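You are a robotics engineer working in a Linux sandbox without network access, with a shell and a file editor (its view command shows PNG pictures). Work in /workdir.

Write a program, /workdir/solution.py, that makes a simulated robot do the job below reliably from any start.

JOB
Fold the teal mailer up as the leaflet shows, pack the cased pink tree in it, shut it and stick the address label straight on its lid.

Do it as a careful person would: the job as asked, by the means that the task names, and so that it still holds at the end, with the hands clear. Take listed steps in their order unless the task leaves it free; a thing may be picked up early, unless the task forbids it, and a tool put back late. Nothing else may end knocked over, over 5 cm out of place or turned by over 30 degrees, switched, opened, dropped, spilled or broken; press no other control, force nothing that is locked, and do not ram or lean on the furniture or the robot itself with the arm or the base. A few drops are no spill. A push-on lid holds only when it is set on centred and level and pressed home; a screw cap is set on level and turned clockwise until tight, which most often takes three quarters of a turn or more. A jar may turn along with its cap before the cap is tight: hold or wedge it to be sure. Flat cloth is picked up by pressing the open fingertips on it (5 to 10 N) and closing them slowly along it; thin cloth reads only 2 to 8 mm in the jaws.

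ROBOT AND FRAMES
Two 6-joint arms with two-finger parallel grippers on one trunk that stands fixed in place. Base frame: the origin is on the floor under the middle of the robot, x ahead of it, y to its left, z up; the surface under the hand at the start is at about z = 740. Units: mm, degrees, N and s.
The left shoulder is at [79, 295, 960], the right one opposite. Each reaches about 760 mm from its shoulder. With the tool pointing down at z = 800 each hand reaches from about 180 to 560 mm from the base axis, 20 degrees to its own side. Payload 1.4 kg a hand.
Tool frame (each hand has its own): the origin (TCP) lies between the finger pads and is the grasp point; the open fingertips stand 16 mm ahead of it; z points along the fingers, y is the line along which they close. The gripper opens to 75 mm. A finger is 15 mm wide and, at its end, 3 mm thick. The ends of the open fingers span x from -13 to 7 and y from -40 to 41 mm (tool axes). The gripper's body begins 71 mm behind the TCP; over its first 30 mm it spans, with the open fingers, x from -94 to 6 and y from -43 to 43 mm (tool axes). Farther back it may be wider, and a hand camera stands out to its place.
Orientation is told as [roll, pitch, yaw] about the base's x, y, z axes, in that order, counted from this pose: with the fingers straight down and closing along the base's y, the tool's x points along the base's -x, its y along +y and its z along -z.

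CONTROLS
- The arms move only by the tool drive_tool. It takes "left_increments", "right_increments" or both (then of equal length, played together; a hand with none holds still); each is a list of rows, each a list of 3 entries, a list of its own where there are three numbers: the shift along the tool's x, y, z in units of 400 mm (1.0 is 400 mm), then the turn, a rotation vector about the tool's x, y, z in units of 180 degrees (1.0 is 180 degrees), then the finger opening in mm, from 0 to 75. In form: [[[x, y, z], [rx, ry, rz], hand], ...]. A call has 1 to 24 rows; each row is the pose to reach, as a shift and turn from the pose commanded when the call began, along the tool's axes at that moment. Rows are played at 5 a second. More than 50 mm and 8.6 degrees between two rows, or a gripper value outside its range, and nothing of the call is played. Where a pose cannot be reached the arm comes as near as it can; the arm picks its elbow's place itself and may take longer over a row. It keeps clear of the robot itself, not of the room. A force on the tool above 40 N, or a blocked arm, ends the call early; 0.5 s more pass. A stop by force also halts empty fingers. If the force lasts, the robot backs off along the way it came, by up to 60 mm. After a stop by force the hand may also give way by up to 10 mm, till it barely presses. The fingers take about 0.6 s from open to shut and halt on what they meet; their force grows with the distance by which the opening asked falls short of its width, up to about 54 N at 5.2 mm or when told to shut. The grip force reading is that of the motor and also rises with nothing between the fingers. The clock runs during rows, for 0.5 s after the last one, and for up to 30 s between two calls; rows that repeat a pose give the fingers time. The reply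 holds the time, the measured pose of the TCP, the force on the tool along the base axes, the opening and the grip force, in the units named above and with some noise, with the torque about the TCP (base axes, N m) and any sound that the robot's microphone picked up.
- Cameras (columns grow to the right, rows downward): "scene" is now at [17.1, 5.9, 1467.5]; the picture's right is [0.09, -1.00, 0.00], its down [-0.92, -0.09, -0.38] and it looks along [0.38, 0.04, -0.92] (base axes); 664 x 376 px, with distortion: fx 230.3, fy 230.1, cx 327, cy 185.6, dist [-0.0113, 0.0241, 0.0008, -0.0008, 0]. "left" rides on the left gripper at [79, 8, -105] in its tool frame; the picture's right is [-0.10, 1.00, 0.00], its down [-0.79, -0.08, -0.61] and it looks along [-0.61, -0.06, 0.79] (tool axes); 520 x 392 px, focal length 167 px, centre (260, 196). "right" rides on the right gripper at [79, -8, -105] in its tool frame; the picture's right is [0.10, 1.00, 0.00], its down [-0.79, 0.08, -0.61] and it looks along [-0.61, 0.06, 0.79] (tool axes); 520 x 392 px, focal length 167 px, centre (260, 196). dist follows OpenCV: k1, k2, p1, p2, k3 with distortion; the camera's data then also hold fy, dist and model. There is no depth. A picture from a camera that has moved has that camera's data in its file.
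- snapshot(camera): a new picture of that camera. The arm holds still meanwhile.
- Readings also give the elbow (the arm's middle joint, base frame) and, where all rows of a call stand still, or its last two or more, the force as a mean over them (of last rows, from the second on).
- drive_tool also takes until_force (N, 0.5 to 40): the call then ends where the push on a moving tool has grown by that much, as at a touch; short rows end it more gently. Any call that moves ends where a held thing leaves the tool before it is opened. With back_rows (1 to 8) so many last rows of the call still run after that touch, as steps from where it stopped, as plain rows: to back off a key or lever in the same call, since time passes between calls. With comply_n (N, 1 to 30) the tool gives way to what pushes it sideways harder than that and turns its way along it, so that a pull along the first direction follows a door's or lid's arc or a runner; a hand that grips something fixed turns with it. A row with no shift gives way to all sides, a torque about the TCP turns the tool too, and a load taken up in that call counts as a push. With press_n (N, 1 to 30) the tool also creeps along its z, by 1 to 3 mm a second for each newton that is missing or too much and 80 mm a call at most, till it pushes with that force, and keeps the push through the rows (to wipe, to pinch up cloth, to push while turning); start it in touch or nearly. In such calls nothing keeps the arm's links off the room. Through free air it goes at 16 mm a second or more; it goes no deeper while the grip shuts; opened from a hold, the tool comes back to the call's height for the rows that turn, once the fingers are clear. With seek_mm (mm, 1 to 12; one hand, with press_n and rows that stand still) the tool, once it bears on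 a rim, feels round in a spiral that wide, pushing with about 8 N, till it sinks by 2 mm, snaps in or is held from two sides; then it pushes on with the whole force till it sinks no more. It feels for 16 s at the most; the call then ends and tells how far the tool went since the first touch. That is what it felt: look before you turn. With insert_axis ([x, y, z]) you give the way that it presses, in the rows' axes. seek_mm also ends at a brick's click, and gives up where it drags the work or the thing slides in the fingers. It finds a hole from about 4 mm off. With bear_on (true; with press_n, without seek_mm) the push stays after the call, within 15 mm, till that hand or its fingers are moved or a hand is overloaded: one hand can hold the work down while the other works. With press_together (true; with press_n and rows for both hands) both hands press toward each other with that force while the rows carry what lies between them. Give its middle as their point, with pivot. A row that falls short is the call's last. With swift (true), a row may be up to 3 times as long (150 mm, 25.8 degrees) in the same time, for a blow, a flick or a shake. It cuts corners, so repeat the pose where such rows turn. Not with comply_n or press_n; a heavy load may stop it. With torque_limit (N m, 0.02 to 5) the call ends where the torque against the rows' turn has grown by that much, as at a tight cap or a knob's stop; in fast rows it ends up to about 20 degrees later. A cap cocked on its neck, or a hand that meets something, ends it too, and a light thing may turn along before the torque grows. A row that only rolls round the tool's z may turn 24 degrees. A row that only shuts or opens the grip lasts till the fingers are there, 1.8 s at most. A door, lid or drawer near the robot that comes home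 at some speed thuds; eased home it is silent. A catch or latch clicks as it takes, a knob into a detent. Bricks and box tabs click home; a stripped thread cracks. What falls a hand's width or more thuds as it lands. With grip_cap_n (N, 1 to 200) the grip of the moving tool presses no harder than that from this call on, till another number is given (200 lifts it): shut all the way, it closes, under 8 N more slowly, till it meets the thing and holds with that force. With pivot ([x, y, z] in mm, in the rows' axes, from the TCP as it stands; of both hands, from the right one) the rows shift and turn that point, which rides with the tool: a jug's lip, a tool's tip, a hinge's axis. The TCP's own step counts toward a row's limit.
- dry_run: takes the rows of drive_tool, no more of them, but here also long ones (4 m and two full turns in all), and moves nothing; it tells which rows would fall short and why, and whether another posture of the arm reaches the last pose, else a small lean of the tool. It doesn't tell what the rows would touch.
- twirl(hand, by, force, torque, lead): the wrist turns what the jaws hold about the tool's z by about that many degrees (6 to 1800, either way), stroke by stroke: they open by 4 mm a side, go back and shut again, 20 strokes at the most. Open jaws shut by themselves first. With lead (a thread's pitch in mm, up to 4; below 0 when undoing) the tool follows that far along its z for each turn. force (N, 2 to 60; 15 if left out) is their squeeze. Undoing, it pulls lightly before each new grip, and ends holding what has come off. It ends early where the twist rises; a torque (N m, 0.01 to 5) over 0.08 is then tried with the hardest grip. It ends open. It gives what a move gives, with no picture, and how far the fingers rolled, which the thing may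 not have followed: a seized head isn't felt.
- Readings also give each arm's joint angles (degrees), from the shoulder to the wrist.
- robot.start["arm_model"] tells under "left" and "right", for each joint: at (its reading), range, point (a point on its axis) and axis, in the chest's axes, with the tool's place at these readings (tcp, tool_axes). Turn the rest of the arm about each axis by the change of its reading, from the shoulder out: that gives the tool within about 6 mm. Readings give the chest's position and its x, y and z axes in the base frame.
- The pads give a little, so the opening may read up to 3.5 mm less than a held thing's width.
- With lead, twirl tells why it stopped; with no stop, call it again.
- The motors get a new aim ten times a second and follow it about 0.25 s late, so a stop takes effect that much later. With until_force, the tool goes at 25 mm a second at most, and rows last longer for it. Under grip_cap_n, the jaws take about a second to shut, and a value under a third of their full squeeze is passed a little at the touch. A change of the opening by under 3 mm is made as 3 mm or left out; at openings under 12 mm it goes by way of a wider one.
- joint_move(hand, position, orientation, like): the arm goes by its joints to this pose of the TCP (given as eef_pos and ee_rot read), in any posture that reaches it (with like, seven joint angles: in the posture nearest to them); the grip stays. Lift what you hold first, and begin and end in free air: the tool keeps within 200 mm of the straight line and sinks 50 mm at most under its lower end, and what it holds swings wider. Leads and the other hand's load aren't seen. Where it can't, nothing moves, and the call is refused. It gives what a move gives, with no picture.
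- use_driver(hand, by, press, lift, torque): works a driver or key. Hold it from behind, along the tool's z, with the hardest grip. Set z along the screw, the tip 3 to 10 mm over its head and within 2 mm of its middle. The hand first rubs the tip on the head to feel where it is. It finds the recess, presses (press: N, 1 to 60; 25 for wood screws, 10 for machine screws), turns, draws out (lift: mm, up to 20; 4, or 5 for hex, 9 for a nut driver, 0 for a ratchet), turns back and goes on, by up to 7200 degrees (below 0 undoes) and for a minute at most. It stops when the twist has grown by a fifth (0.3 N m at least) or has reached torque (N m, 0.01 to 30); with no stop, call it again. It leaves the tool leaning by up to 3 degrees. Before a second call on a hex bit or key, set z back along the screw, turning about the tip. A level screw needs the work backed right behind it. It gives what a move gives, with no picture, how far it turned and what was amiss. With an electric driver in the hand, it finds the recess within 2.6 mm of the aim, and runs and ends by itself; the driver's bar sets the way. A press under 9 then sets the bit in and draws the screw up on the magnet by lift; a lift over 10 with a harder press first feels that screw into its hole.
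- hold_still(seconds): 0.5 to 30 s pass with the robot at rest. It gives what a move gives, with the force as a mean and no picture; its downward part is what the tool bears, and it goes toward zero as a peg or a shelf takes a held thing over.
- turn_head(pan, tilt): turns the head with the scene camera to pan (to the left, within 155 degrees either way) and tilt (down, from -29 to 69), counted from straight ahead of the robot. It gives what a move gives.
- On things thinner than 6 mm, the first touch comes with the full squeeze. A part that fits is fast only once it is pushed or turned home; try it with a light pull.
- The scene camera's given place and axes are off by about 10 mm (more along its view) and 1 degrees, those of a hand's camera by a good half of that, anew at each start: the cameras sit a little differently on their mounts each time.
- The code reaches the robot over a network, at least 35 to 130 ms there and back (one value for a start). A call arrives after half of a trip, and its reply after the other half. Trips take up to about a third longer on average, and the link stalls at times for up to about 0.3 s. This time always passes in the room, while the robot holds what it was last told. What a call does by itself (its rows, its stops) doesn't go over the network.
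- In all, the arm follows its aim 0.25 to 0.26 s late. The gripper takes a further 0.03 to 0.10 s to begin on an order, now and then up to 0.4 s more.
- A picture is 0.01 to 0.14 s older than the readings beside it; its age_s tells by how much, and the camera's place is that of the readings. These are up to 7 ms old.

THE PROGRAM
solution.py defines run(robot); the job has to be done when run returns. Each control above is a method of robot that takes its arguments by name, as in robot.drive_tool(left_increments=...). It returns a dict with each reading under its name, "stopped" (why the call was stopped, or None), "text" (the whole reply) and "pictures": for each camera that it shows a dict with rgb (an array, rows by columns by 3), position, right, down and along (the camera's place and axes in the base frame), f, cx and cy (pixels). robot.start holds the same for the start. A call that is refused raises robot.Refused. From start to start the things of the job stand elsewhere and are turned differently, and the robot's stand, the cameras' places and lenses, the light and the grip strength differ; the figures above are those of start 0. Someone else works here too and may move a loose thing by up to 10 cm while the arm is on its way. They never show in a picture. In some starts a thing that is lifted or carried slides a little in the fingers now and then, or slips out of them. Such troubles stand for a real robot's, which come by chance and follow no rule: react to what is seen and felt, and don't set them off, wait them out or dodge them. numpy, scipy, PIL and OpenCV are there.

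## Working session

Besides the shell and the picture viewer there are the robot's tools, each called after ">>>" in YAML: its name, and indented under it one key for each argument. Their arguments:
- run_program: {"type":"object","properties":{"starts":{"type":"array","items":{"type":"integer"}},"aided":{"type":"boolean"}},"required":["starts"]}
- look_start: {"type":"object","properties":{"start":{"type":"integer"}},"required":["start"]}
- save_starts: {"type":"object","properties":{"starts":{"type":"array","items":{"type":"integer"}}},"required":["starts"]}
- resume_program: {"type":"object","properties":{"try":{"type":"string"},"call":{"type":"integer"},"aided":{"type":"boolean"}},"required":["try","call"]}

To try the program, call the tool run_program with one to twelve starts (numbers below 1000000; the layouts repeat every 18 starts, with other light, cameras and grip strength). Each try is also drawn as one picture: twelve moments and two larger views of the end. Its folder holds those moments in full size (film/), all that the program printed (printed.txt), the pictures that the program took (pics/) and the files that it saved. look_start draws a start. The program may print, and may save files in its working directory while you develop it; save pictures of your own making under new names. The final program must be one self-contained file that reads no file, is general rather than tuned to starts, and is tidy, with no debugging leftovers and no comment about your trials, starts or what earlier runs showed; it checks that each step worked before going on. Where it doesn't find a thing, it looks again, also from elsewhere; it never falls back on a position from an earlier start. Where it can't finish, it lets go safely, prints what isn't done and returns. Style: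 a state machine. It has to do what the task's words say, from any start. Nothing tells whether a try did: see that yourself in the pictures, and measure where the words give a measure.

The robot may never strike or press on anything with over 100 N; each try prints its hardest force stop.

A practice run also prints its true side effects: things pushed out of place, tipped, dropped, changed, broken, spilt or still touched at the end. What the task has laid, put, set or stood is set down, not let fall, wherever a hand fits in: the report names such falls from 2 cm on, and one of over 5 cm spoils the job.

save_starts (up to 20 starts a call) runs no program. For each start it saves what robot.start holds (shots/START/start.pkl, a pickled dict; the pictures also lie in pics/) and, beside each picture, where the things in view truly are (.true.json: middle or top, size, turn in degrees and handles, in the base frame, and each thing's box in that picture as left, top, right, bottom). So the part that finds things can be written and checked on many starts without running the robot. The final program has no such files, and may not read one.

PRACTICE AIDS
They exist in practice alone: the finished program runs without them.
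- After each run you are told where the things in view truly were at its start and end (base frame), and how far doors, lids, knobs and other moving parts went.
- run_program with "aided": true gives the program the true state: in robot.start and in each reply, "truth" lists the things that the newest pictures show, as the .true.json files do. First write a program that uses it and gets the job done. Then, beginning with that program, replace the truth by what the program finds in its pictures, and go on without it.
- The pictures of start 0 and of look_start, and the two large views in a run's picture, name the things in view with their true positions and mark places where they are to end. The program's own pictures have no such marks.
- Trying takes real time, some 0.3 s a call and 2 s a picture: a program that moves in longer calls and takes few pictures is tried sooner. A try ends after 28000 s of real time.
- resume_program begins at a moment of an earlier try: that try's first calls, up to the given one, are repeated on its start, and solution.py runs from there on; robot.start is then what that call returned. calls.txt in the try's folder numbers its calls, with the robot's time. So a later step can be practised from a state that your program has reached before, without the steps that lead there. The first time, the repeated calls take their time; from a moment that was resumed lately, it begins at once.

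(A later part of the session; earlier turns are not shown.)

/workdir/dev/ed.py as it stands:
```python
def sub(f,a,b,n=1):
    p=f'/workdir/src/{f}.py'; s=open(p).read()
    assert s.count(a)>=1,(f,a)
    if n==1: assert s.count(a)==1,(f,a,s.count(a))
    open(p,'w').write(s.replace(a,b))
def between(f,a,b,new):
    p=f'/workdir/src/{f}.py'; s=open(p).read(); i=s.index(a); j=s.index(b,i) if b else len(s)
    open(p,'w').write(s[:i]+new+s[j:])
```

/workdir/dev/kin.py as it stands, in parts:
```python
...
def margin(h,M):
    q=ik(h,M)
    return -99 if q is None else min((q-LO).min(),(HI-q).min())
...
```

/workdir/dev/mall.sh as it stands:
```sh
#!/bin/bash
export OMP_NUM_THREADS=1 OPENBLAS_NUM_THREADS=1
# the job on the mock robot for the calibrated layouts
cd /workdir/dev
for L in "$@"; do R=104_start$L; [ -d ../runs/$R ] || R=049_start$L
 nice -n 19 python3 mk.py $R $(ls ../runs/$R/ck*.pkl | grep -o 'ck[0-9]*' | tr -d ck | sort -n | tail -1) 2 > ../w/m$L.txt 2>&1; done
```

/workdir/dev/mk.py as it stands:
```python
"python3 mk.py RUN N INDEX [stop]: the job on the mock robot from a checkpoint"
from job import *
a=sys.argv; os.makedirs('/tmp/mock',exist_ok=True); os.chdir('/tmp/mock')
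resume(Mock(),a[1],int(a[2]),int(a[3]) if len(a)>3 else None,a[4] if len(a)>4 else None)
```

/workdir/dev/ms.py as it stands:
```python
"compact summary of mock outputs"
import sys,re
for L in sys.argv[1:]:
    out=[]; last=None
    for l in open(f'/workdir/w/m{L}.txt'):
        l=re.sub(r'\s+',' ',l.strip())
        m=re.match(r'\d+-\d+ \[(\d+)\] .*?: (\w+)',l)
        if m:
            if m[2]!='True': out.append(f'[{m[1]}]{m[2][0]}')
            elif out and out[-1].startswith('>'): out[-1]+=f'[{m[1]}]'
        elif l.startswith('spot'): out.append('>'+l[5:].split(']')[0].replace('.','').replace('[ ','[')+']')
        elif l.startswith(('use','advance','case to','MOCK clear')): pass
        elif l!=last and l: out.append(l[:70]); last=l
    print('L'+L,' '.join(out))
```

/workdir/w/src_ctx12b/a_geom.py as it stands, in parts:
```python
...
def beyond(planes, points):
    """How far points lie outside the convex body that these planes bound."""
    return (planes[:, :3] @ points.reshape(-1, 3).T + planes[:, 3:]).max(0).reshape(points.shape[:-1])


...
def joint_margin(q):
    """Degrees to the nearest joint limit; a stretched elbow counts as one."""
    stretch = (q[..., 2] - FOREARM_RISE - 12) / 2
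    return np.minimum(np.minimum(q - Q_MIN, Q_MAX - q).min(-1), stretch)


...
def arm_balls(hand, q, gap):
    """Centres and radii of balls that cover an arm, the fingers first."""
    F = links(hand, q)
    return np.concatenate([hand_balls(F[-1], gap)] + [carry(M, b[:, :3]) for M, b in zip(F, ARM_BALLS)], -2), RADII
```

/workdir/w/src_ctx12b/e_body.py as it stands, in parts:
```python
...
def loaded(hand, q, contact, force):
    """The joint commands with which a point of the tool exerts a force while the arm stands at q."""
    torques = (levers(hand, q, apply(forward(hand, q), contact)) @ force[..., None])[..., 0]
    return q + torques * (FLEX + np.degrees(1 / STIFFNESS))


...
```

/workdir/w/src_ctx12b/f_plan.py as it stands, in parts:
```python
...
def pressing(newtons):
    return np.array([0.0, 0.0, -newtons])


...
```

```bash
cd /workdir/dev; cut -c1-200 ../w/m6.txt | grep -v advance | sed -n 8,30p; cut -c1-200 ../w/m2.txt | grep -v advance | sed -n 8,42p
```

```text
87-115 [4] lift the right edge: True | Rinner ?/24 | est 445 -79 -5 0s 217M
  spot [ 440. -120.   50.] 23s
  use ll 2 [[-90, -17, 3], [-90, -17, -47]] hold bottom 64 5 at [ 440. -120.   50.] 28s
115-180 [5] crease the front wall: False | front ?/24 | est 439 -120 50 28s 465M
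  use ll 2 [[-90, -25, 3], [-90, -25, -47]] hold bottom 64 6 at [ 439. -120.   50.] 1s
180-214 [5] crease the front wall: True | front ?/39 | est 439 -120 50 2s 465M
  use ll 15 [[-90, -35, 15], [-90, -35, 4]] at [ 439. -120.   50.] 0s
214-229 [6] raise the front wall: True | front ?/79 | est 439 -120 50 1s 465M
  use ll 0 [[-86, -5, -2], [-86, -5, 47]] hold bottom 64 6 at [ 439. -120.   50.] 2s
229-256 [7] crease the back wall: True | back ?/12 | est 439 -120 50 2s 465M
  use ll 11 [[-24, 8, -62], [-88, -55, -4]] hold bottom 0 2 at [ 439. -120.   50.] 2s
256-293 [8] raise the back wall: True | back ?/74 Lwing ?/5 | est 439 -120 50 3s 465M
  use ll 3 [[-15, 10, -50], [-15, -40, -40]] hold bottom 64 6 at [ 439. -120.   50.] 3s
293-320 [9] fold in the left back ear: True | Lbear ?/79 | est 439 -120 50 4s 465M
  use ll 3 [[-165, 20, 20], [-165, -30, 50]] hold bottom 64 6 at [ 439. -120.   50.] 2s
320-324 [10] fold in the left front ear: TROUBLE |  | est 439 -120 50 7s 465M
fold in the left front ear: no free way for the left hand
  use ll 3 [[-135, 0, 40], [-150, -40, 40]] hold bottom 64 6 at [ 439. -120.   50.] 2s
331-357 [10] fold in the left front ear: True | Lfear ?/79 | est 438 -120 50 8s 465M
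  spot [380. -40.   0.] 6s
  use rr 0 [[45, -20, 50], [0, -30, 50]] hold bottom 64 6 at [380. -40.   0.] 12s
357-398 [11] fold in the right back ear: True | Rbear ?/79 | est 380 -40 0 13s 465M
  use rr 1 [[-90, 30, 30], [-60, 20, 30]] hold bottom 64 6 at [380. -40.   0.] 2s
  MOCK clear right [ -3.5  43.1  -2.4  94.6 404.7]
89-157 [4] lift the right edge: True | Rinner ?/24 | est 400 -60 20 23s 455M
  use ll 2 [[-90, -5, 3], [-90, -5, -47]] hold bottom 64 6 at [400. -60.  20.] 1s
157-185 [5] crease the front wall: False | front ?/24 | est 400 -60 20 2s 455M
  use ll 2 [[-90, -17, 3], [-90, -17, -47]] hold bottom 64 6 at [400. -60.  20.] 1s
  MOCK clear left [ -3.5 116.3  -3.2  82.3  69.3]
185-219 [5] crease the front wall: True | front ?/39 | est 400 -60 20 2s 455M
  use ll 15 [[-90, -35, 15], [-90, -35, 4]] at [400. -60.  20.] 0s
219-235 [6] raise the front wall: True | front ?/79 | est 400 -60 20 1s 455M
  use ll 2 [[-86, -1, -2], [-86, -1, 47]] hold bottom 64 6 at [400. -60.  20.] 2s
235-262 [7] crease the back wall: True | back ?/12 | est 400 -60 20 3s 455M
  use ll 0 [[-24, -2, -62], [-85, -64, -12]] hold bottom 0 6 at [400. -60.  20.] 2s
262-298 [8] raise the back wall: True | back ?/74 Lwing ?/5 | est 400 -60 20 2s 455M
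  use ll 3 [[-15, 10, -50], [15, -20, -50]] hold bottom 64 6 at [400. -60.  20.] 3s
298-324 [9] fold in the left back ear: True | Lbear ?/79 | est 399 -60 20 3s 455M
  use ll 2 [[-135, 0, 30], [-150, -40, 40]] hold bottom 64 6 at [399. -60.  20.] 3s
  MOCK limit left 47.1 plate -2.6 [ 66.6  26.6 127.9   4.3 102.1 -51.5]
  MOCK limit left 47.1 plate -2.6 [ 66.6  26.6 127.9   4.3 102.1 -51.5]
  MOCK limit left 47.4 plate -1.9 [ 66.7  26.2 127.6   4.5 102.3 -51.3]
  MOCK limit left 38.8 plate -2.2 [ 67.7  24.7 136.2 -10.5 108.7 -52.7]
  MOCK limit left 32.4 plate 0.7 [ 62.3  21.3 142.6 -18.6  99.9 -71.4]
324-350 [10] fold in the left front ear: True | Lfear ?/79 | est 399 -60 20 10s 455M
  spot [ 440. -140.  -20.] 8s
  use rr 1 [[15, 0, 60], [-15, -20, 50]] hold bottom 64 4 at [ 440. -140.  -20.] 14s
350-393 [11] fold in the right back ear: True | Rbear ?/79 | est 440 -140 -20 15s 455M
  use rr 2 [[-45, -40, 30], [-60, 20, 30]] hold bottom 64 4 at [ 440. -140.  -20.] 2s
393-418 [12] fold in the right front ear: True | Rfear ?/79 | est 439 -140 -20 3s 455M
  use ll 0 [[0, -22, -58], [0, -22, 2]] hold front 26 5 at [ 439. -140.  -20.] 0s
418-454 [13] crease the top of the left side: True | Louter ?/24 Ltop ?/52 Linner ?/20 | est 439 -140 -20 1s 455M
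  use ll 5 [[0, -40, -42], [0, -40, 0]] hold front 26 6 at [ 439. -140.  -20.] 0s
454-515 [14] close the left side: True | front ?/89 back ?/86 Lfear ?/90 Lbear ?/90 Louter ?/90 Ltop ?/80 Linner ?/100 | est 439 -140 -20 1s 455M
515-515 [15] press the left side home: True |  | est 439 -140 -20 0s 455M
  use rr 1 [[0, -22, 58], [0, -22, -2]] hold front 26 4 at [ 439. -140.  -20.] 0s
  MOCK limit right 20.8 plate 2.3 [-30.6   1.3 102.2  67.2  70.2 -44.7]
  MOCK limit right 27.9 plate 2.3 [-42.8  34.  138.4   2.   29.9  -2.1]
```

```bash
cd /workdir/dev; export OMP_NUM_THREADS=1 OPENBLAS_NUM_THREADS=1; cat > e4.py <<'EOF'
from ed import *
between('f_plan','        if self.presses[i]:','        return q, margin, reached','''        command = q[reached]
        if self.presses[i]:
            force = pressing(self.presses[i]) + (boxes @ MIRROR[side])[..., :3, :3] @ self.shove
            command = loaded(hand, command, TIP, np.broadcast_to(force, (len(q), 3))[reached])
            margin[reached] = np.minimum(margin[reached], joint_margin(command) - 3)
        spare = np.minimum(spare, beyond(PLATE, arm_balls(hand, command, gap)[0]) - RADII - 6)
''')
EOF
python3 e4.py; (./mall.sh 14 7 9 > /dev/null 2>&1 & ./mall.sh 16 17 8; wait); python3 ms.py 14 7 9 16 17 8
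```

```text
L14 >[360 -20 10][3][4] [5]F >[440 -160 -20][11][12][13][14][15][16][17][18] >[340 -140 30][19][20][21][22][24][25][26] The mailer is folded, packed, shut and labelled.
L7 >[380 80 20][3][4] [5]F >[460 20 -20][11] MOCK limit right 1.0 plate 31.2 [ 53.3 21.1 138.8 -24.1 105.2 117. ] >[440 140 10][16][17][18] >[280 40 30][19][20][21][22] >[380 40 30][23][24][25][26] The mailer is folded, packed, shut and labelled.
L9 >[340 20 0][3][4] MOCK limit right 48.1 plate -2.7 [ 54.3 32.4 126.9 19.9 80.2 -36.4] [5]F MOCK limit left 48.9 plate -2.6 [ 55.3 35.2 126.1 11.9 77. -27. ] >[360 -40 40][6][7] MOCK limit left 5.7 plate -0.2 [ 61.6 15.4 169.3 -72.3 106.3 -17.2] >[440 40 -20][10][11][12][13][14][15] >[360 220 20][16][17][18] >[340 -140 30][19][20][21][22][24][25][26] The mailer is folded, packed, shut and labelled.
L16 >[320 0 0][3][4] MOCK limit right 47.5 plate -10.2 [ 55.8 32. 127.5 22.8 84.5 -36.1] MOCK limit right 47.5 plate 2.7 [ 55.8 32. 127.5 22.8 84.5 -36.1] [5]F MOCK limit right 42.8 plate -9.3 [ 53.8 29.2 132.2 18.9 82.2 -37.6] >[360 -20 40][6][7] MOCK limit left 9.2 plate -1.8 [ 58.1 -4.4 165.8 -42.3 102.1 -13.7] >[400 60 -20][10][11][12][13] >[460 0 -20][14][15] >[380 0 10][16][17][18] >[340 -140 30][19][20][21][22] >[380 -120 30][23][24][25][26] The mailer is folded, packed, shut and labelled.
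L17 >[340 40 10][3][4] MOCK limit left 47.6 plate 1.2 [ 52.5 31.9 127.4 22.1 85.8 -26.1] [5]F >[400 80 -20][10][11][12][13] >[420 100 -10][14][15] >[360 200 20][16][17][18] >[280 60 30][19][20][21][22] >[360 60 30][23][24][25][26] The mailer is folded, packed, shut and labelled.
L8 [5]F >[320 140 -10][8][9][10][11] >[420 0 0][12][13][14][15][16][17][18] >[340 -140 30][19][20][21][22][24][25][26] The mailer is folded, packed, shut and labelled.
```

```bash
cd /workdir/dev; python3 -c "import h; h.sol('job')"; cat ../solution.py; rm -rf ../w/src_106; cp -r ../src ../w/src_106
```

```text
import sys; sys.path.insert(0,'/workdir/dev')
from job import run
```

>>> run_program:
  starts: [3,14,1,6]
  aided: true

```text
start 3: the program ran to its end; ended at 1458 s after 787 calls; force stops 0; side effects: none; picture: runs/106_start3/film.png
truly, at the start (base frame, mm): teal mailer middle [270.0, 54.0, 741.0], turned -103.0 degrees; cased pink tree middle [506.0, 261.0, 760.0], turned -71.0 degrees; teal mailer inside top [274.0, 53.0, 743.0], turned -103.0 degrees; address label middle [443.0, -250.0, 815.0], turned -97.0 degrees; teal mailer right back ear middle [330.0, -73.0, 741.0], turned to 0.0 degrees (shut 90.0, open 0.0); teal mailer right outer wall middle [244.0, -60.0, 741.0], turned to -0.0 degrees (shut 90.0, open 0.0); teal mailer right wall top middle [237.0, -92.0, 741.0], turned to 0.0 degrees (shut 90.0, open 0.0); teal mailer right lid wing middle [420.0, -80.0, 741.0], turned to 0.0 degrees (shut 90.0, open 0.0); teal mailer right inner wall middle [230.0, -123.0, 741.0], turned to 0.0 degrees (shut 90.0, open 0.0); orange carnelian tree middle [271.0, 485.0, 772.0], turned -90.0 degrees; teal mailer back wall middle [356.0, 35.0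, 741.0], turned to -0.0 degrees (shut 90.0, open 0.0); yellow citrine tree middle [306.0, 425.0, 772.0], turned -90.0 degrees; purple amethyst tree middle [351.0, 485.0, 772.0], turned -90.0 degrees; teal mailer lid middle [440.0, 16.0, 741.0], turned to -0.0 degrees (shut 90.0, open 0.0); stepped side middle [383.0, 551.0, 850.0], turned -90.0 degrees; teal mailer right front ear middle [161.0, -35.0, 741.0], turned to -0.0 degrees (shut 90.0, open 0.0)
truly, at the end (base frame, mm): teal mailer middle [320.0, -79.0, 741.0], turned -70.0 degrees; cased pink tree middle [604.0, 536.0, 760.0], turned 44.0 degrees; teal mailer inside top [324.0, -77.0, 743.0], turned -70.0 degrees; address label middle [443.0, -250.0, 815.0], turned -97.0 degrees; yellow citrine tree middle [306.0, 425.0, 772.0], turned -90.0 degrees; blue sodalite tree middle [386.0, 425.0, 772.0], turned -90.0 degrees; purple amethyst tree middle [351.0, 485.0, 772.0], turned -90.0 degrees; orange carnelian tree middle [271.0, 485.0, 772.0], turned -90.0 degrees; stepped side middle [383.0, 551.0, 850.0], turned -90.0 degrees; green aventurine tree middle [436.0, 485.0, 772.0], turned -90.0 degrees; red garnet tree middle [471.0, 425.0, 772.0], turned -90.0 degrees; stepped side middle [383.0, 599.0, 850.0], turned -90.0 degrees; slotted block middle [384.0, 575.0, 750.0], turned -90.0 degrees; teal mailer right lid wing middle [420.0, -147.0, 858.0], turned to 0.2 degrees (shut 90.0, open 0.0); label feeder middle [483.0, -256.0, 777.0], turned -97.0 degrees; teal mailer right wall top middle [349.0, -159.0, 800.0], turned to 79.1 degrees (shut 90.0, open 0.0)
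truly, parts that move: teal mailer right back ear turns from 90 (shut) to 0 (open) degrees: 0 at the start, 0 to 135.9 on the way, 89.5 at the end; teal mailer right outer wall turns from 90 (shut) to 0 (open) degrees: -0 at the start, -0.1 to 90.4 on the way, 89.6 at the end; teal mailer right wall top turns from 90 (shut) to 0 (open) degrees: 0 at the start, -0.5 to 88.7 on the way, 79.1 at the end; teal mailer right lid wing turns from 90 (shut) to 0 (open) degrees: 0 at the start, 0 to 0.3 on the way, 0.2 at the end; teal mailer right inner wall turns from 90 (shut) to 0 (open) degrees: 0 at the start, 0 to 115.5 on the way, 100.1 at the end; teal mailer back wall turns from 90 (shut) to 0 (open) degrees: -0 at the start, -0 to 97.4 on the way, 84.1 at the end; teal mailer lid turns from 90 (shut) to 0 (open) degrees: -0 at the start, -1.3 to 7.6 on the way, -0.1 at the end; teal mailer right front ear turns from 90 (shut) to 0 (open) degrees: -0 at the start, -2.2 to 134.2 on the way, 89.5 at the end
 left the tool; the commanded pose is now the measured one
  STOP 585 stopped in row 3 (left hand): the held thing left the tool; the commanded pose is now the measured one
  !! 599 heard: click, click
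552-611 [14] close the left side: True | front ?/88 back ?/86 Lfear ?/89 Lbear ?/89 Louter ?/89 Ltop ?/80 Linner ?/100 Rinner 24/30 | box 423 17 -20 est 418 12 -20 222s 475M
611-611 [15] press the left side home: True |  | box 423 17 -20 est 418 12 -20 0s 475M
  spot [460. 200.  30.] 9s
  advance 627 9 True [460. 200.  30.] 56s
  use rr 2 [[0, -28, 58], [0, -28, -2]] hold front 26 5 at [460. 203.  30.] 72s
611-671 [16] crease the top of the right side: True | lid ?/-3 Louter 90/90 Ltop 80/80 Rfear ?/82 Router ?/22 Rtop ?/52 Rinner ?/13 | box 461 206 30 est 460 203 30 307s 475M
  use rr 2 [[0, -40, 42], [0, -40, 0]] hold front 26 12 at [460. 203.  30.] 0s
  STOP 704 stopped in row 3 (right hand): the held thing left the tool; the commanded pose is now the measured one
  !! 711 heard: click, click
671-723 [17] close the right side: True | Rfear ?/90 Rbear ?/90 Router ?/90 Rtop ?/80 Rinner ?/100 | box 464 208 31 est 463 204 31 271s 475M
723-723 [18] press the right side home: True |  | box 464 208 31 est 463 204 31 0s 475M
  spot [320. -80.  20.] 8s
  advance 741 11 True [320. -80.  20.] 65s
  use ll 4 [[-90, -30, 0], [-90, -30, 0]] at [318. -82.  19.] 81s
723-754 [19] pack the tree: TROUBLE | Rtop 79/80 | box 320 -79 20 est 318 -82 19 98s 475M
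pack the tree: no hand can move the case
757-759 [19] pack the tree: TROUBLE |  | box 320 -79 20 est 318 -81 19 3s 475M
pack the tree: there is no place where the hands can do it
762-764 [19] pack the tree: TROUBLE |  | box 320 -79 20 est 318 -82 19 3s 475M
pack the tree: there is no place where the hands can do it
767-769 [19] pack the tree: TROUBLE |  | box 320 -79 20 est 318 -82 19 3s 475M
pack the tree: there is no place where the hands can do it
772-774 [19] pack the tree: TROUBLE |  | box 320 -79 20 est 318 -82 19 3s 475M
pack the tree: there is no place where the hands can do it
777-779 [19] pack the tree: TROUBLE |  | box 320 -79 20 est 318 -82 19 3s 475M
pack the tree: there is no place where the hands can do it
782-784 [19] pack the tree: TROUBLE |  | box 320 -79 20 est 318 -82 19 3s 475M
pack the tree: there is no place where the hands can do it
Not done: pack the tree; bend the tuck flap; bend the left wing; bend the right wing; line the mailer up; shut the lid; lay the label on the lid; press the label down

start 14: the program ran to its end; ended at 1822 s after 1003 calls; force stops 0; side effects: none; picture: runs/106_start14/film.png
truly, at the start (base frame, mm): teal mailer middle [479.0, -22.0, 741.0], turned 97.0 degrees; cased pink tree middle [442.0, 285.0, 760.0], turned -33.0 degrees; teal mailer inside top [475.0, -22.0, 743.0], turned 97.0 degrees; address label middle [602.0, -275.0, 815.0], turned -126.0 degrees; teal mailer right lid wing middle [292.0, 53.0, 741.0], turned to 0.0 degrees (shut 90.0, open 0.0); teal mailer right back ear middle [378.0, 77.0, 741.0], turned to 0.0 degrees (shut 90.0, open 0.0); teal mailer right inner wall middle [455.0, 158.0, 741.0], turned to 0.0 degrees (shut 90.0, open 0.0); teal mailer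 right wall top middle [459.0, 127.0, 741.0], turned to 0.0 degrees (shut 90.0, open 0.0); teal mailer right outer wall middle [464.0, 95.0, 741.0], turned to -0.0 degrees (shut 90.0, open 0.0); teal mailer lid middle [306.0, -44.0, 741.0], turned to -0.0 degrees (shut 90.0, open 0.0); teal mailer back wall middle [391.0, -33.0, 741.0], turned to -0.0 degrees (shut 90.0, open 0.0); teal mailer tuck flap middle [224.0, -55.0, 741.0], turned to -0.0 degrees (shut 90.0, open 0.0); yellow citrine tree middle [406.0, 375.0, 772.0], turned -90.0 degrees; teal mailer right front ear middle [550.0, 99.0, 741.0], turned to -0.0 degrees (shut 90.0, open 0.0); teal mailer left lid wing middle [317.0, -142.0, 741.0], turned to 0.0 degrees (shut 90.0, open 0.0); blue sodalite tree middle [486.0, 375.0, 772.0], turned -90.0 degrees
truly, at the end (base frame, mm): address label middle [356.0, -32.0, 799.0], turned -62.0 degrees; orange carnelian tree middle [371.0, 435.0, 772.0], turned -90.0 degrees; yellow citrine tree middle [406.0, 375.0, 772.0], turned -90.0 degrees; purple amethyst tree middle [451.0, 435.0, 772.0], turned -90.0 degrees; stepped side middle [483.0, 501.0, 850.0], turned -90.0 degrees; blue sodalite tree middle [486.0, 375.0, 772.0], turned -90.0 degrees; stepped side middle [483.0, 549.0, 850.0], turned -90.0 degrees; green aventurine tree middle [536.0, 435.0, 772.0], turned -90.0 degrees; slotted block middle [484.0, 525.0, 750.0], turned -90.0 degrees; red garnet tree middle [571.0, 375.0, 772.0], turned -90.0 degrees; teal mailer right wall top middle [392.0, -89.0, 800.0], turned to 79.9 degrees (shut 90.0, open 0.0); label feeder middle [635.0, -298.0, 777.0], turned -126.0 degrees; teal mailer right outer wall middle [394.0, -92.0, 771.0], turned to 89.6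 degrees (shut 90.0, open 0.0); teal mailer right inner wall middle [390.0, -85.0, 772.0], turned to 99.3 degrees (shut 90.0, open 0.0); walnut stand base middle [483.0, 700.0, 749.0], turned -90.0 degrees; teal mailer left wall top middle [307.0, 59.0, 800.0], turned to 79.0 degrees (shut 90.0, open 0.0)
truly, parts that move: teal mailer right lid wing turns from 90 (shut) to 0 (open) degrees: 0 at the start, 0 to 161.8 on the way, 92.8 at the end; teal mailer right back ear turns from 90 (shut) to 0 (open) degrees: 0 at the start, 0 to 133.7 on the way, 89.5 at the end; teal mailer right inner wall turns from 90 (shut) to 0 (open) degrees: 0 at the start, 0 to 113.3 on the way, 99.3 at the end; teal mailer right wall top turns from 90 (shut) to 0 (open) degrees: 0 at the start, -0.5 to 97.1 on the way, 79.9 at the end; teal mailer right outer wall turns from 90 (shut) to 0 (open) degrees: -0 at the start, -0.1 to 90.5 on the way, 89.6 at the end; teal mailer lid turns from 90 (shut) to 0 (open) degrees: -0 at the start, -1.4 to 95.4 on the way, 94.7 at the end; teal mailer back wall turns from 90 (shut) to 0 (open) degrees: -0 at the start, -0 to 87.8 on the way, 87.6 at the end; teal mailer tuck flap turns from 90 (shut) to 0 (open) degrees: -0 at the start, -0 to 113.2 on the way, 84.5 at the end
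], [0, -22, 2]] hold front 26 7 at [ 421. -118.  -30.] 0s
558-598 [13] crease the top of the left side: True | front ?/81 Louter ?/22 Ltop ?/52 | box 427 -114 -29 est 418 -119 -30 213s 464M
  use ll 5 [[0, -40, -42], [0, -40, 0]] hold left back ear 26 -0 at [ 418. -119.  -30.] 0s
  !! 650 heard: click, click
598-662 [14] close the left side: True | front ?/88 back ?/86 lid ?/3 Lfear ?/90 Lbear ?/89 Louter ?/90 Ltop ?/80 Linner ?/100 Rinner 23/27 | box 434 -101 -34 est 425 -106 -34 251s 464M
662-662 [15] press the left side home: True |  | box 434 -101 -34 est 425 -106 -34 0s 464M
  spot [400. -20.  10.] 8s
  advance 678 6 True [400. -20.  10.] 63s
  use rr 2 [[0, -28, 58], [0, -28, -2]] hold front 26 4 at [401. -19.  10.] 78s
   fit 713 right 0.58 214
662-721 [16] crease the top of the right side: True | lid ?/-3 Lwing 4/3 Rfear ?/83 Router ?/23 Rtop 56/52 Rinner 13/23 | box 410 -16 10 est 402 -20 10 295s 464M
  use rr 12 [[0, -30, 42], [0, -30, 0]] hold front 26 4 at [402. -20.  10.] 0s
  !! 759 heard: click, click
721-771 [17] close the right side: True | Rfear ?/90 Rbear ?/89 Router ?/90 Rtop 80/80 Rinner ?/100 | box 407 -19 10 est 399 -23 9 220s 464M
771-771 [18] press the right side home: True |  | box 407 -19 10 est 399 -23 9 0s 464M
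  spot [340. -20.  30.] 9s
  advance 786 4 True [340. -20.  30.] 39s
  use ll 4 [[-90, -30, 0], [-90, -30, 0]] at [341. -19.  30.] 58s
  case to [341. -19. 120.] [347.0, -11.0, 763.0]
771-810 [19] pack the tree: True |  | box 349 -15 30 est 341 -19 30 114s 464M
  use rr 0 [[-30, -20, 10], [-30, -20, 10]] hold lid 34 5 at [341. -19.  30.] 2s
810-849 [20] bend the tuck flap: True | tuck ?/70 | box 346 -16 29 est 337 -21 29 156s 464M
  use ll 3 [[15, 30, -50], [15, -30, -50]] hold tuck 30 7 at [337. -21.  29.] 2s
   fit 852 right 0.48 72
849-884 [21] bend the left wing: True | Lwing 88/87 | box 347 -16 30 est 339 -21 29 127s 464M
  use rr 0 [[-90, 50, 20], [-105, 50, 20]] hold tuck 30 4 at [339. -21.  29.] 2s
884-919 [22] bend the right wing: True | Rfear 90/90 Rwing 93/87 | box 347 -17 30 est 338 -20 30 134s 464M
  use ll 6 [[-90, -28, -27], [-90, -28, 2]] at [338. -20.  30.] 0s
919-947 [24] shut the lid: True | back ?/90 lid ?/91 tuck ?/89 Ltop 79/80 Router 90/90 Rinner 99/100 | box 350 -15 30 est 343 -18 30 91s 464M
947-981 [25] lay the label on the lid: True |  | est 343 -18 30 136s 464M
981-1003 [26] press the label down: True |  | box 349 -15 30 est 342 -18 30 46s 464M
The mailer is folded, packed, shut and labelled.

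start 1: the program ran to its end; ended at 1751 s after 964 calls; force stops 1, the hardest at 40 N; side effects: none; picture: runs/106_start1/film.png
truly, at the start (base frame, mm): teal mailer middle [480.0, 21.0, 741.0], turned -140.0 degrees; cased pink tree middle [381.0, 323.0, 760.0], turned 133.0 degrees; teal mailer inside top [483.0, 18.0, 743.0], turned -140.0 degrees; address label middle [351.0, -277.0, 815.0], turned -95.0 degrees; teal mailer right front ear middle [339.0, 16.0, 741.0], turned to -0.0 degrees (shut 90.0, open 0.0); label feeder middle [391.0, -281.0, 777.0], turned -95.0 degrees; teal mailer front wall middle [424.0, 88.0, 741.0], turned to 0.0 degrees (shut 90.0, open 0.0); teal mailer right outer wall middle [390.0, -55.0, 741.0], turned to -0.0 degrees (shut 90.0, open 0.0); teal mailer right wall top middle [365.0, -76.0, 741.0], turned to 0.0 degrees (shut 90.0, open 0.0); teal mailer right inner wall middle [341.0, -96.0, 741.0], turned to 0.0 degrees (shut 90.0, open 0.0); teal mailer left front ear middle [509.0, 159.0, 741.0], turned to -0.0 degrees (shut 90.0, open 0.0); yellow citrine tree middle [356.0, 425.0, 772.0], turned -90.0 degrees; teal mailer right back ear middle [451.0, -117.0, 741.0], turned to 0.0 degrees (shut 90.0, open 0.0); teal mailer left outer wall middle [570.0, 96.0, 741.0], turned to -0.0 degrees (shut 90.0, open 0.0); teal mailer back wall middle [537.0, -47.0, 741.0], turned to -0.0 degrees (shut 90.0, open 0.0); blue sodalite tree middle [436.0, 425.0, 772.0], turned -90.0 degrees
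truly, at the end (base frame, mm): address label middle [375.0, -8.0, 799.0], turned -61.0 degrees; yellow citrine tree middle [356.0, 425.0, 772.0], turned -90.0 degrees; orange carnelian tree middle [321.0, 485.0, 772.0], turned -90.0 degrees; purple amethyst tree middle [401.0, 485.0, 772.0], turned -90.0 degrees; blue sodalite tree middle [436.0, 425.0, 772.0], turned -90.0 degrees; stepped side middle [433.0, 551.0, 850.0], turned -90.0 degrees; label feeder middle [391.0, -281.0, 777.0], turned -95.0 degrees; green aventurine tree middle [486.0, 485.0, 772.0], turned -90.0 degrees; stepped side middle [433.0, 599.0, 850.0], turned -90.0 degrees; red garnet tree middle [521.0, 425.0, 772.0], turned -90.0 degrees; slotted block middle [433.0, 575.0, 750.0], turned -90.0 degrees; teal mailer left wall top middle [320.0, 78.0, 800.0], turned to 80.6 degrees (shut 90.0, open 0.0); teal mailer left outer wall middle [318.0, 81.0, 771.0], turned to 89.6 degrees (shut 90.0, open 0.0); teal mailer right wall top middle [402.0, -71.0, 800.0], turned to 79.5 degrees (shut 90.0, open 0.0); teal mailer left lid wing middle [328.0, 74.0, 776.0], turned to 89.0 degrees (shut 90.0, open 0.0); teal mailer left inner wall middle [322.0, 75.0, 772.0], turned to 98.6 degrees (shut 90.0, open 0.0)
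truly, parts that move: teal mailer right front ear turns from 90 (shut) to 0 (open) degrees: -0 at the start, -1.7 to 131.3 on the way, 89.5 at the end; teal mailer front wall turns from 90 (shut) to 0 (open) degrees: 0 at the start, 0 to 135.7 on the way, 88.8 at the end; teal mailer right outer wall turns from 90 (shut) to 0 (open) degrees: -0 at the start, -0.1 to 90.4 on the way, 89.6 at the end; teal mailer right wall top turns from 90 (shut) to 0 (open) degrees: 0 at the start, 0 to 91.6 on the way, 79.5 at the end; teal mailer right inner wall turns from 90 (shut) to 0 (open) degrees: 0 at the start, 0 to 112.8 on the way, 99.7 at the end; teal mailer left front ear turns from 90 (shut) to 0 (open) degrees: -0 at the start, -1.7 to 134.3 on the way, 89.5 at the end; teal mailer right back ear turns from 90 (shut) to 0 (open) degrees: 0 at the start, 0 to 135.2 on the way, 89.5 at the end; teal mailer left outer wall turns from 90 (shut) to 0 (open) degrees: -0 at the start, -0.1 to 90.5 on the way, 89.6 at the end
 463M
  use ll 2 [[0, -22, -58], [0, -22, 2]] hold front 26 6 at [439.  41. -20.] 0s
510-548 [13] crease the top of the left side: True | front ?/81 Louter ?/23 Ltop 47/52 Linner 24/20 | box 451 39 -21 est 442 38 -21 193s 463M
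  use ll 2 [[0, -30, -42], [0, -30, 0]] hold left back ear 26 6 at [442.  38. -21.] 0s
548-611 [14] close the left side: True | back ?/88 Lfear 90/78 Louter ?/88 Ltop 70/80 Linner ?/99 Rinner ?/28 | box 452 43 -20 est 443 42 -20 258s 463M
  use ll 7 [[90, 4, 0], [90, 4, 0]] at [443.  42. -20.] 0s
  !! 621 heard: click, click
611-626 [15] press the left side home: True | front ?/88 Lfear 90/89 Lbear ?/90 Ltop 81/80 | box 452 43 -20 est 443 42 -19 27s 463M
  spot [460. 160.  30.] 7s
  advance 642 7 True [460. 160.  30.] 47s
  use rr 2 [[0, -28, 58], [0, -28, -2]] hold front 26 3 at [463. 162.  30.] 61s
626-683 [16] crease the top of the right side: True | Router ?/22 Rtop ?/52 Rinner ?/21 | box 475 165 30 est 466 166 30 270s 463M
  use rr 5 [[0, -40, 42], [0, -40, 0]] hold front 26 7 at [466. 166.  30.] 0s
  !! 719 heard: click, click
683-731 [17] close the right side: True | Rfear ?/90 Rbear ?/89 Router ?/89 Rtop ?/80 Rinner ?/100 | box 478 165 29 est 470 166 29 237s 463M
731-731 [18] press the right side home: True |  | box 478 165 29 est 470 166 29 0s 463M
  spot [340.   0.  30.] 10s
  advance 747 8 True [340.   0.  30.] 52s
  use ll 4 [[-90, -30, 0], [-90, -30, 0]] at [343.   4.  30.] 71s
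  case to [343.   4. 120.] [351.0, 8.0, 763.0]
731-774 [19] pack the tree: True |  | box 351 3 30 est 343 4 30 124s 463M
  use rr 0 [[-30, -20, 10], [-30, -30, 10]] hold lid 34 5 at [343.   4.  30.] 3s
774-810 [20] bend the tuck flap: True | tuck ?/70 | box 353 3 29 est 344 4 29 141s 463M
  use ll 3 [[30, 40, -40], [30, -10, -60]] hold tuck 30 5 at [344.   4.  29.] 2s
810-845 [21] bend the left wing: True | Lwing 87/87 | box 356 4 29 est 348 4 29 117s 463M
  use rr 0 [[-75, 50, 40], [-90, 40, 40]] hold tuck 30 2 at [348.   4.  29.] 2s
845-883 [22] bend the right wing: True | Rwing ?/87 | box 358 3 28 est 350 4 28 130s 463M
  use ll 3 [[-90, -28, -24], [-90, -28, 2]] at [350.   4.  28.] 0s
883-910 [24] shut the lid: True | lid ?/91 tuck ?/89 Louter 90/90 Linner 99/100 Rfear 90/90 Rtop 80/80 | box 361 4 28 est 356 6 28 86s 463M
910-941 [25] lay the label on the lid: True | Lbear 90/90 | box 361 3 29 est 352 1 28 120s 463M
941-964 [26] press the label down: True |  | box 361 4 29 est 352 3 28 45s 463M
The mailer is folded, packed, shut and labelled.

start 6: the program ran to its end; ended at 1821 s after 972 calls; force stops 0; side effects: none; picture: runs/106_start6/film.png
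truly, at the start (base frame, mm): teal mailer middle [447.0, -77.0, 741.0], turned -94.0 degrees; cased pink tree middle [443.0, 235.0, 760.0], turned 163.0 degrees; teal mailer inside top [451.0, -77.0, 743.0], turned -94.0 degrees; address label middle [593.0, -402.0, 815.0], turned -106.0 degrees; orange carnelian tree middle [421.0, 385.0, 772.0], turned -90.0 degrees; purple amethyst tree middle [501.0, 385.0, 772.0], turned -90.0 degrees; stepped side middle [533.0, 499.0, 850.0], turned -90.0 degrees; stepped side middle [533.0, 451.0, 850.0], turned -90.0 degrees; yellow citrine tree middle [456.0, 325.0, 772.0], turned -90.0 degrees; slotted block middle [534.0, 475.0, 750.0], turned -90.0 degrees; blue sodalite tree middle [536.0, 325.0, 772.0], turned -90.0 degrees; green aventurine tree middle [586.0, 385.0, 772.0], turned -90.0 degrees; walnut stand base middle [533.0, 650.0, 749.0], turned -90.0 degrees; red garnet tree middle [621.0, 325.0, 772.0], turned -90.0 degrees; teal mailer right inner wall middle [434.0, -258.0, 741.0], turned to 0.0 degrees (shut 90.0, open 0.0); teal mailer right front ear middle [352.0, -181.0, 741.0], turned to -0.0 degrees (shut 90.0, open 0.0)
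truly, at the end (base frame, mm): address label middle [399.0, -123.0, 799.0], turned -62.0 degrees; orange carnelian tree middle [421.0, 385.0, 772.0], turned -90.0 degrees; yellow citrine tree middle [456.0, 325.0, 772.0], turned -90.0 degrees; purple amethyst tree middle [501.0, 385.0, 772.0], turned -90.0 degrees; stepped side middle [533.0, 451.0, 850.0], turned -90.0 degrees; teal mailer right wall top middle [426.0, -188.0, 800.0], turned to 79.5 degrees (shut 90.0, open 0.0); stepped side middle [533.0, 499.0, 850.0], turned -90.0 degrees; blue sodalite tree middle [536.0, 325.0, 772.0], turned -90.0 degrees; teal mailer right outer wall middle [428.0, -191.0, 771.0], turned to 89.6 degrees (shut 90.0, open 0.0); slotted block middle [534.0, 475.0, 750.0], turned -90.0 degrees; teal mailer right inner wall middle [424.0, -185.0, 772.0], turned to 99.6 degrees (shut 90.0, open 0.0); green aventurine tree middle [586.0, 385.0, 772.0], turned -90.0 degrees; teal mailer front wall middle [333.0, -142.0, 770.0], turned to 89.3 degrees (shut 90.0, open 0.0); teal mailer tuck flap middle [338.0, -139.0, 769.0], turned to 84.2 degrees (shut 90.0, open 0.0); teal mailer lid middle [389.0, -111.0, 797.0], turned to 94.9 degrees (shut 90.0, open 0.0); label feeder middle [631.0, -412.0, 777.0], turned -106.0 degrees
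truly, parts that move: teal mailer right inner wall turns from 90 (shut) to 0 (open) degrees: 0 at the start, 0 to 114.6 on the way, 99.6 at the end; teal mailer right front ear turns from 90 (shut) to 0 (open) degrees: -0 at the start, -2.9 to 138.9 on the way, 89.5 at the end; teal mailer left inner wall turns from 90 (shut) to 0 (open) degrees: 0 at the start, -0.1 to 112.8 on the way, 100.5 at the end; teal mailer left wall top turns from 90 (shut) to 0 (open) degrees: 0 at the start, 0 to 91.5 on the way, 78.6 at the end; teal mailer left front ear turns from 90 (shut) to 0 (open) degrees: -0 at the start, -2.9 to 138 on the way, 89.5 at the end; teal mailer left outer wall turns from 90 (shut) to 0 (open) degrees: -0 at the start, -1.8 to 90.5 on the way, 89.6 at the end; teal mailer right wall top turns from 90 (shut) to 0 (open) degrees: 0 at the start, 0 to 95.3 on the way, 79.5 at the end; teal mailer right outer wall turns from 90 (shut) to 0 (open) degrees: -0 at the start, -0.1 to 90.5 on the way, 89.6 at the end
ox 402 -138 -29 est 397 -140 -30 193s 478M
  spot [ 460. -140.  -10.] 2s
  advance 554 4 True [ 460. -140.  -10.] 45s
  use ll 4 [[0, -40, -42], [0, -40, 0]] hold left back ear 26 4 at [ 464. -136.  -10.] 54s
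  STOP 594 stopped in row 3 (left hand): the held thing left the tool; the commanded pose is now the measured one
  !! 615 heard: click, click
538-627 [14] close the left side: True | front ?/88 back ?/86 lid ?/3 Lfear ?/90 Lbear ?/89 Louter ?/89 Ltop ?/80 Linner ?/100 Rfear 72/72 Rbear ?/100 Router 1/-4 Rinner 24/32 Rwing 0/5 | box 465 -115 -10 est 460 -119 -10 323s 478M
627-627 [15] press the left side home: True |  | box 465 -115 -10 est 460 -119 -10 0s 478M
  use rr 2 [[0, -28, 58], [0, -28, -2]] hold front 26 4 at [ 460. -119.  -10.] 0s
627-672 [16] crease the top of the right side: True | lid ?/-2 Rfear 82/83 Router 27/22 Rtop 51/67 Rinner 19/9 | box 462 -121 -11 est 458 -124 -11 237s 478M
  use rr 12 [[0, -30, 42], [0, -30, 0]] hold front 26 4 at [ 458. -124.  -11.] 0s
  !! 712 heard: click, click
672-724 [17] close the right side: True | Rfear 90/90 Rbear ?/90 Router 90/90 Rtop 80/80 Rinner 100/100 | box 455 -130 -10 est 452 -133 -11 241s 478M
724-724 [18] press the right side home: True |  | box 455 -130 -10 est 452 -133 -11 0s 478M
  spot [ 380. -120.   30.] 8s
  advance 741 5 True [ 380. -120.   30.] 47s
  use ll 4 [[-90, -20, 0], [-90, -20, 0]] at [ 382. -120.   30.] 62s
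  case to [ 382. -120.  120.] [383.0, -112.0, 763.0]
724-770 [19] pack the tree: True |  | box 386 -119 30 est 382 -120 30 121s 478M
  use rr 0 [[30, -20, 0], [30, -30, 0]] hold lid 34 5 at [ 382. -120.   30.] 3s
770-810 [20] bend the tuck flap: True | tuck 64/70 Rwing 0/-0 | box 384 -119 29 est 379 -121 28 156s 478M
  use ll 3 [[15, 20, -60], [15, -20, -60]] hold tuck 30 10 at [ 379. -121.   28.] 2s
810-847 [21] bend the left wing: True | Lwing ?/87 | box 384 -114 29 est 380 -116 28 131s 478M
  use rr 0 [[-90, 50, 30], [-105, 40, 20]] hold tuck 30 0 at [ 380. -116.   28.] 2s
847-885 [22] bend the right wing: True | Rwing 90/87 | box 383 -113 28 est 379 -114 28 141s 478M
  use ll 12 [[-90, -40, -26], [-90, -40, 2]] at [ 379. -114.   28.] 0s
885-914 [24] shut the lid: True | front 89/89 back ?/90 lid 95/91 tuck 84/89 | box 386 -113 28 est 384 -114 27 91s 478M
   fit 936 left 0.59 36
914-946 [25] lay the label on the lid: True |  | est 382 -113 28 145s 478M
946-972 [26] press the label down: True |  | est 381 -114 28 49s 478M
The mailer is folded, packed, shut and labelled.
```

```bash
cd /workdir/runs; cat > ../dev/rs.py <<'EOF'
"compact run summary"
import sys,re,glob
for d in sys.argv[1:]:
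    print('==',d)
    for l in open(f'/workdir/runs/{d}/printed.txt'):
        l=re.sub(r'\s+',' ',l.strip())
        if 'held thing left' in l or l.startswith(('advance','use','!!')) and 'reach' not in l and 'thud' not in l: continue
        m=re.match(r'(\d+)-(\d+) \[(\d+)\] (.*?): (\w+) \|(.*?)\|',l)
        if m: print(f'[{m[3]}]{m[1]}'+('' if m[5]=='True' else f' {m[5]}')+(m[6].rstrip() if m[5]!='True' or m[3] in('5','6','7','8','9','10','11','12') else ''),end='; ')
        else: print(l[:110],end='; ')
    print()
EOF
python3 ../dev/rs.py 106_start3 106_start14 106_start1 106_start6; grep -n "case\|\[2\]" 106_start3/printed.txt | head
```

```text
== 106_start3
[0]0; [1]16; case to [620. 475. 45.] [629.0, 471.0, 760.0]; [2]47; spot [340. 80. 10.] 16s; [3]67; [4]123; [5]154 False front ?/19; [5]191 front ?/38 Linner 24/20; [6]231 front ?/81; [7]249 back ?/13 Linner 24/24; spot [440. -20. 50.] 17s; [8]287 back ?/58 Lwing 5/6; [9]343 back ?/55 Lbear ?/76; [10]372 TROUBLE front 80/80 back 54/54 Lbear 74/75 Rinner 24/24; fold in the left front ear: no free way for the left hand; [10]384 Lfear ?/73; spot [420. 160. -20.] 7s; [11]413 Lfear 73/73 Rbear ?/79; [12]463 Rfear ?/77; spot [420. 0. -20.] 1s; [13]492; [14]552; [15]611; spot [460. 200. 30.] 9s; [16]611; [17]671; [18]723; spot [320. -80. 20.] 8s; [19]723 TROUBLE Rtop 79/80; pack the tree: no hand can move the case; [19]757 TROUBLE; pack the tree: there is no place where the hands can do it; [19]762 TROUBLE; pack the tree: there is no place where the hands can do it; [19]767 TROUBLE; pack the tree: there is no place where the hands can do it; [19]772 TROUBLE; pack the tree: there is no place where the hands can do it; [19]777 TROUBLE; pack the tree: there is no place where the hands can do it; [19]782 TROUBLE; pack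 the tree: there is no place where the hands can do it; Not done: pack the tree; bend the tuck flap; bend the left wing; bend the right wing; line the mailer up; shut; 
== 106_start14
[0]0; [1]16; case to [665. 310. 0.] [665.0, 315.0, 760.0]; [2]43; spot [360. -20. 10.] 18s; [3]61; [4]215; [5]247 False front ?/10; [5]284 front ?/33; [6]321 TROUBLE front 36/33; [6]335 front ?/81 Linner 21/18; [7]353 back ?/13 Linner 21/22; [8]387 back ?/68 Lwing ?/4; [9]424 back ?/64 Lbear ?/76; spot [ 420. -120. -30.] 14s; [10]454 front ?/77 Lfear ?/81; [11]501 Rbear 76/79; [12]531 Rfear ?/77; [13]558; [14]598; [15]662; spot [400. -20. 10.] 8s; fit 713 right 0.58 214; [16]662; [17]721; [18]771; spot [340. -20. 30.] 9s; case to [341. -19. 120.] [347.0, -11.0, 763.0]; [19]771; [20]810; fit 852 right 0.48 72; [21]849; [22]884; [24]919; [25]947; [26]981; The mailer is folded, packed, shut and labelled.; 
== 106_start1
[0]0; [1]16; case to [658. 385. 15.] [662.0, 384.0, 760.0]; [2]43; [3]62 False Linner ?/7; [3]91; spot [400. 0. 30.] 23s; [4]121; STOP 230 stopped in row 5 (left hand): the force on the tool passed its limit at 40 N (the readings are from a; [5]204 TROUBLE front 20/-0 Rinner 23/24; crease the front wall: a move ended early: stopped in row 5 (left hand): the force on the tool passed its limi; [5]243 front ?/40; [6]281 front ?/81; [7]299 back ?/13; [8]336 back ?/66 Lwing 5/6; [9]373 back ?/60 Lbear ?/78; [10]404 front ?/77 Lfear ?/77; spot [440. 40. -20.] 8s; [11]432 front ?/81 Lfear 76/77 Rbear ?/79; [12]482 front ?/77 Rfear ?/75; [13]510; [14]548; [15]611; spot [460. 160. 30.] 7s; [16]626; [17]683; [18]731; spot [340. 0. 30.] 10s; case to [343. 4. 120.] [351.0, 8.0, 763.0]; [19]731; [20]774; [21]810; [22]845; [24]883; [25]910; [26]941; The mailer is folded, packed, shut and labelled.;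 
== 106_start6
[0]0; [1]16; case to [601. 235. 135.] [596.0, 235.0, 760.0]; [2]41; [3]60; [4]90; spot [ 440. -120. 50.] 28s; [5]118 False front 26/26; [5]207 front 50/51; [6]246 front 81/84; [7]263 back ?/12 Lfear ?/-4 Lbear ?/6; [8]298 back ?/75 Lwing ?/3; [9]336 back ?/70 Lbear ?/78; [10]364 TROUBLE front 81/80 back 69/70 Lbear 76/73; fold in the left front ear: no free way for the left hand; [10]376 TROUBLE; fold in the left front ear: no free way for the left hand; spot [ 400. -140. -30.] 11s; [10]390 front ?/77 Lfear ?/80; [11]441 back ?/65 Rbear 78/80; [12]471 Lbear ?/76 Rfear 79/80; [13]499; spot [ 460. -140. -10.] 2s; [14]538; [15]627; [16]627; [17]672; [18]724; spot [ 380. -120. 30.] 8s; case to [ 382. -120. 120.] [383.0, -112.0, 763.0]; [19]724; [20]770; [21]810; [22]847; [24]885; fit 936 left 0.59 36; [25]914; [26]946; The mailer is folded, packed, shut and labelled.; 
3:  case to [620. 475.  45.] [629.0, 471.0, 760.0]
4:47-67 [2] make room: True |  | box 270 54 -13 est 268 50 -13 44s 386M
64:pack the tree: no hand can move the case
```

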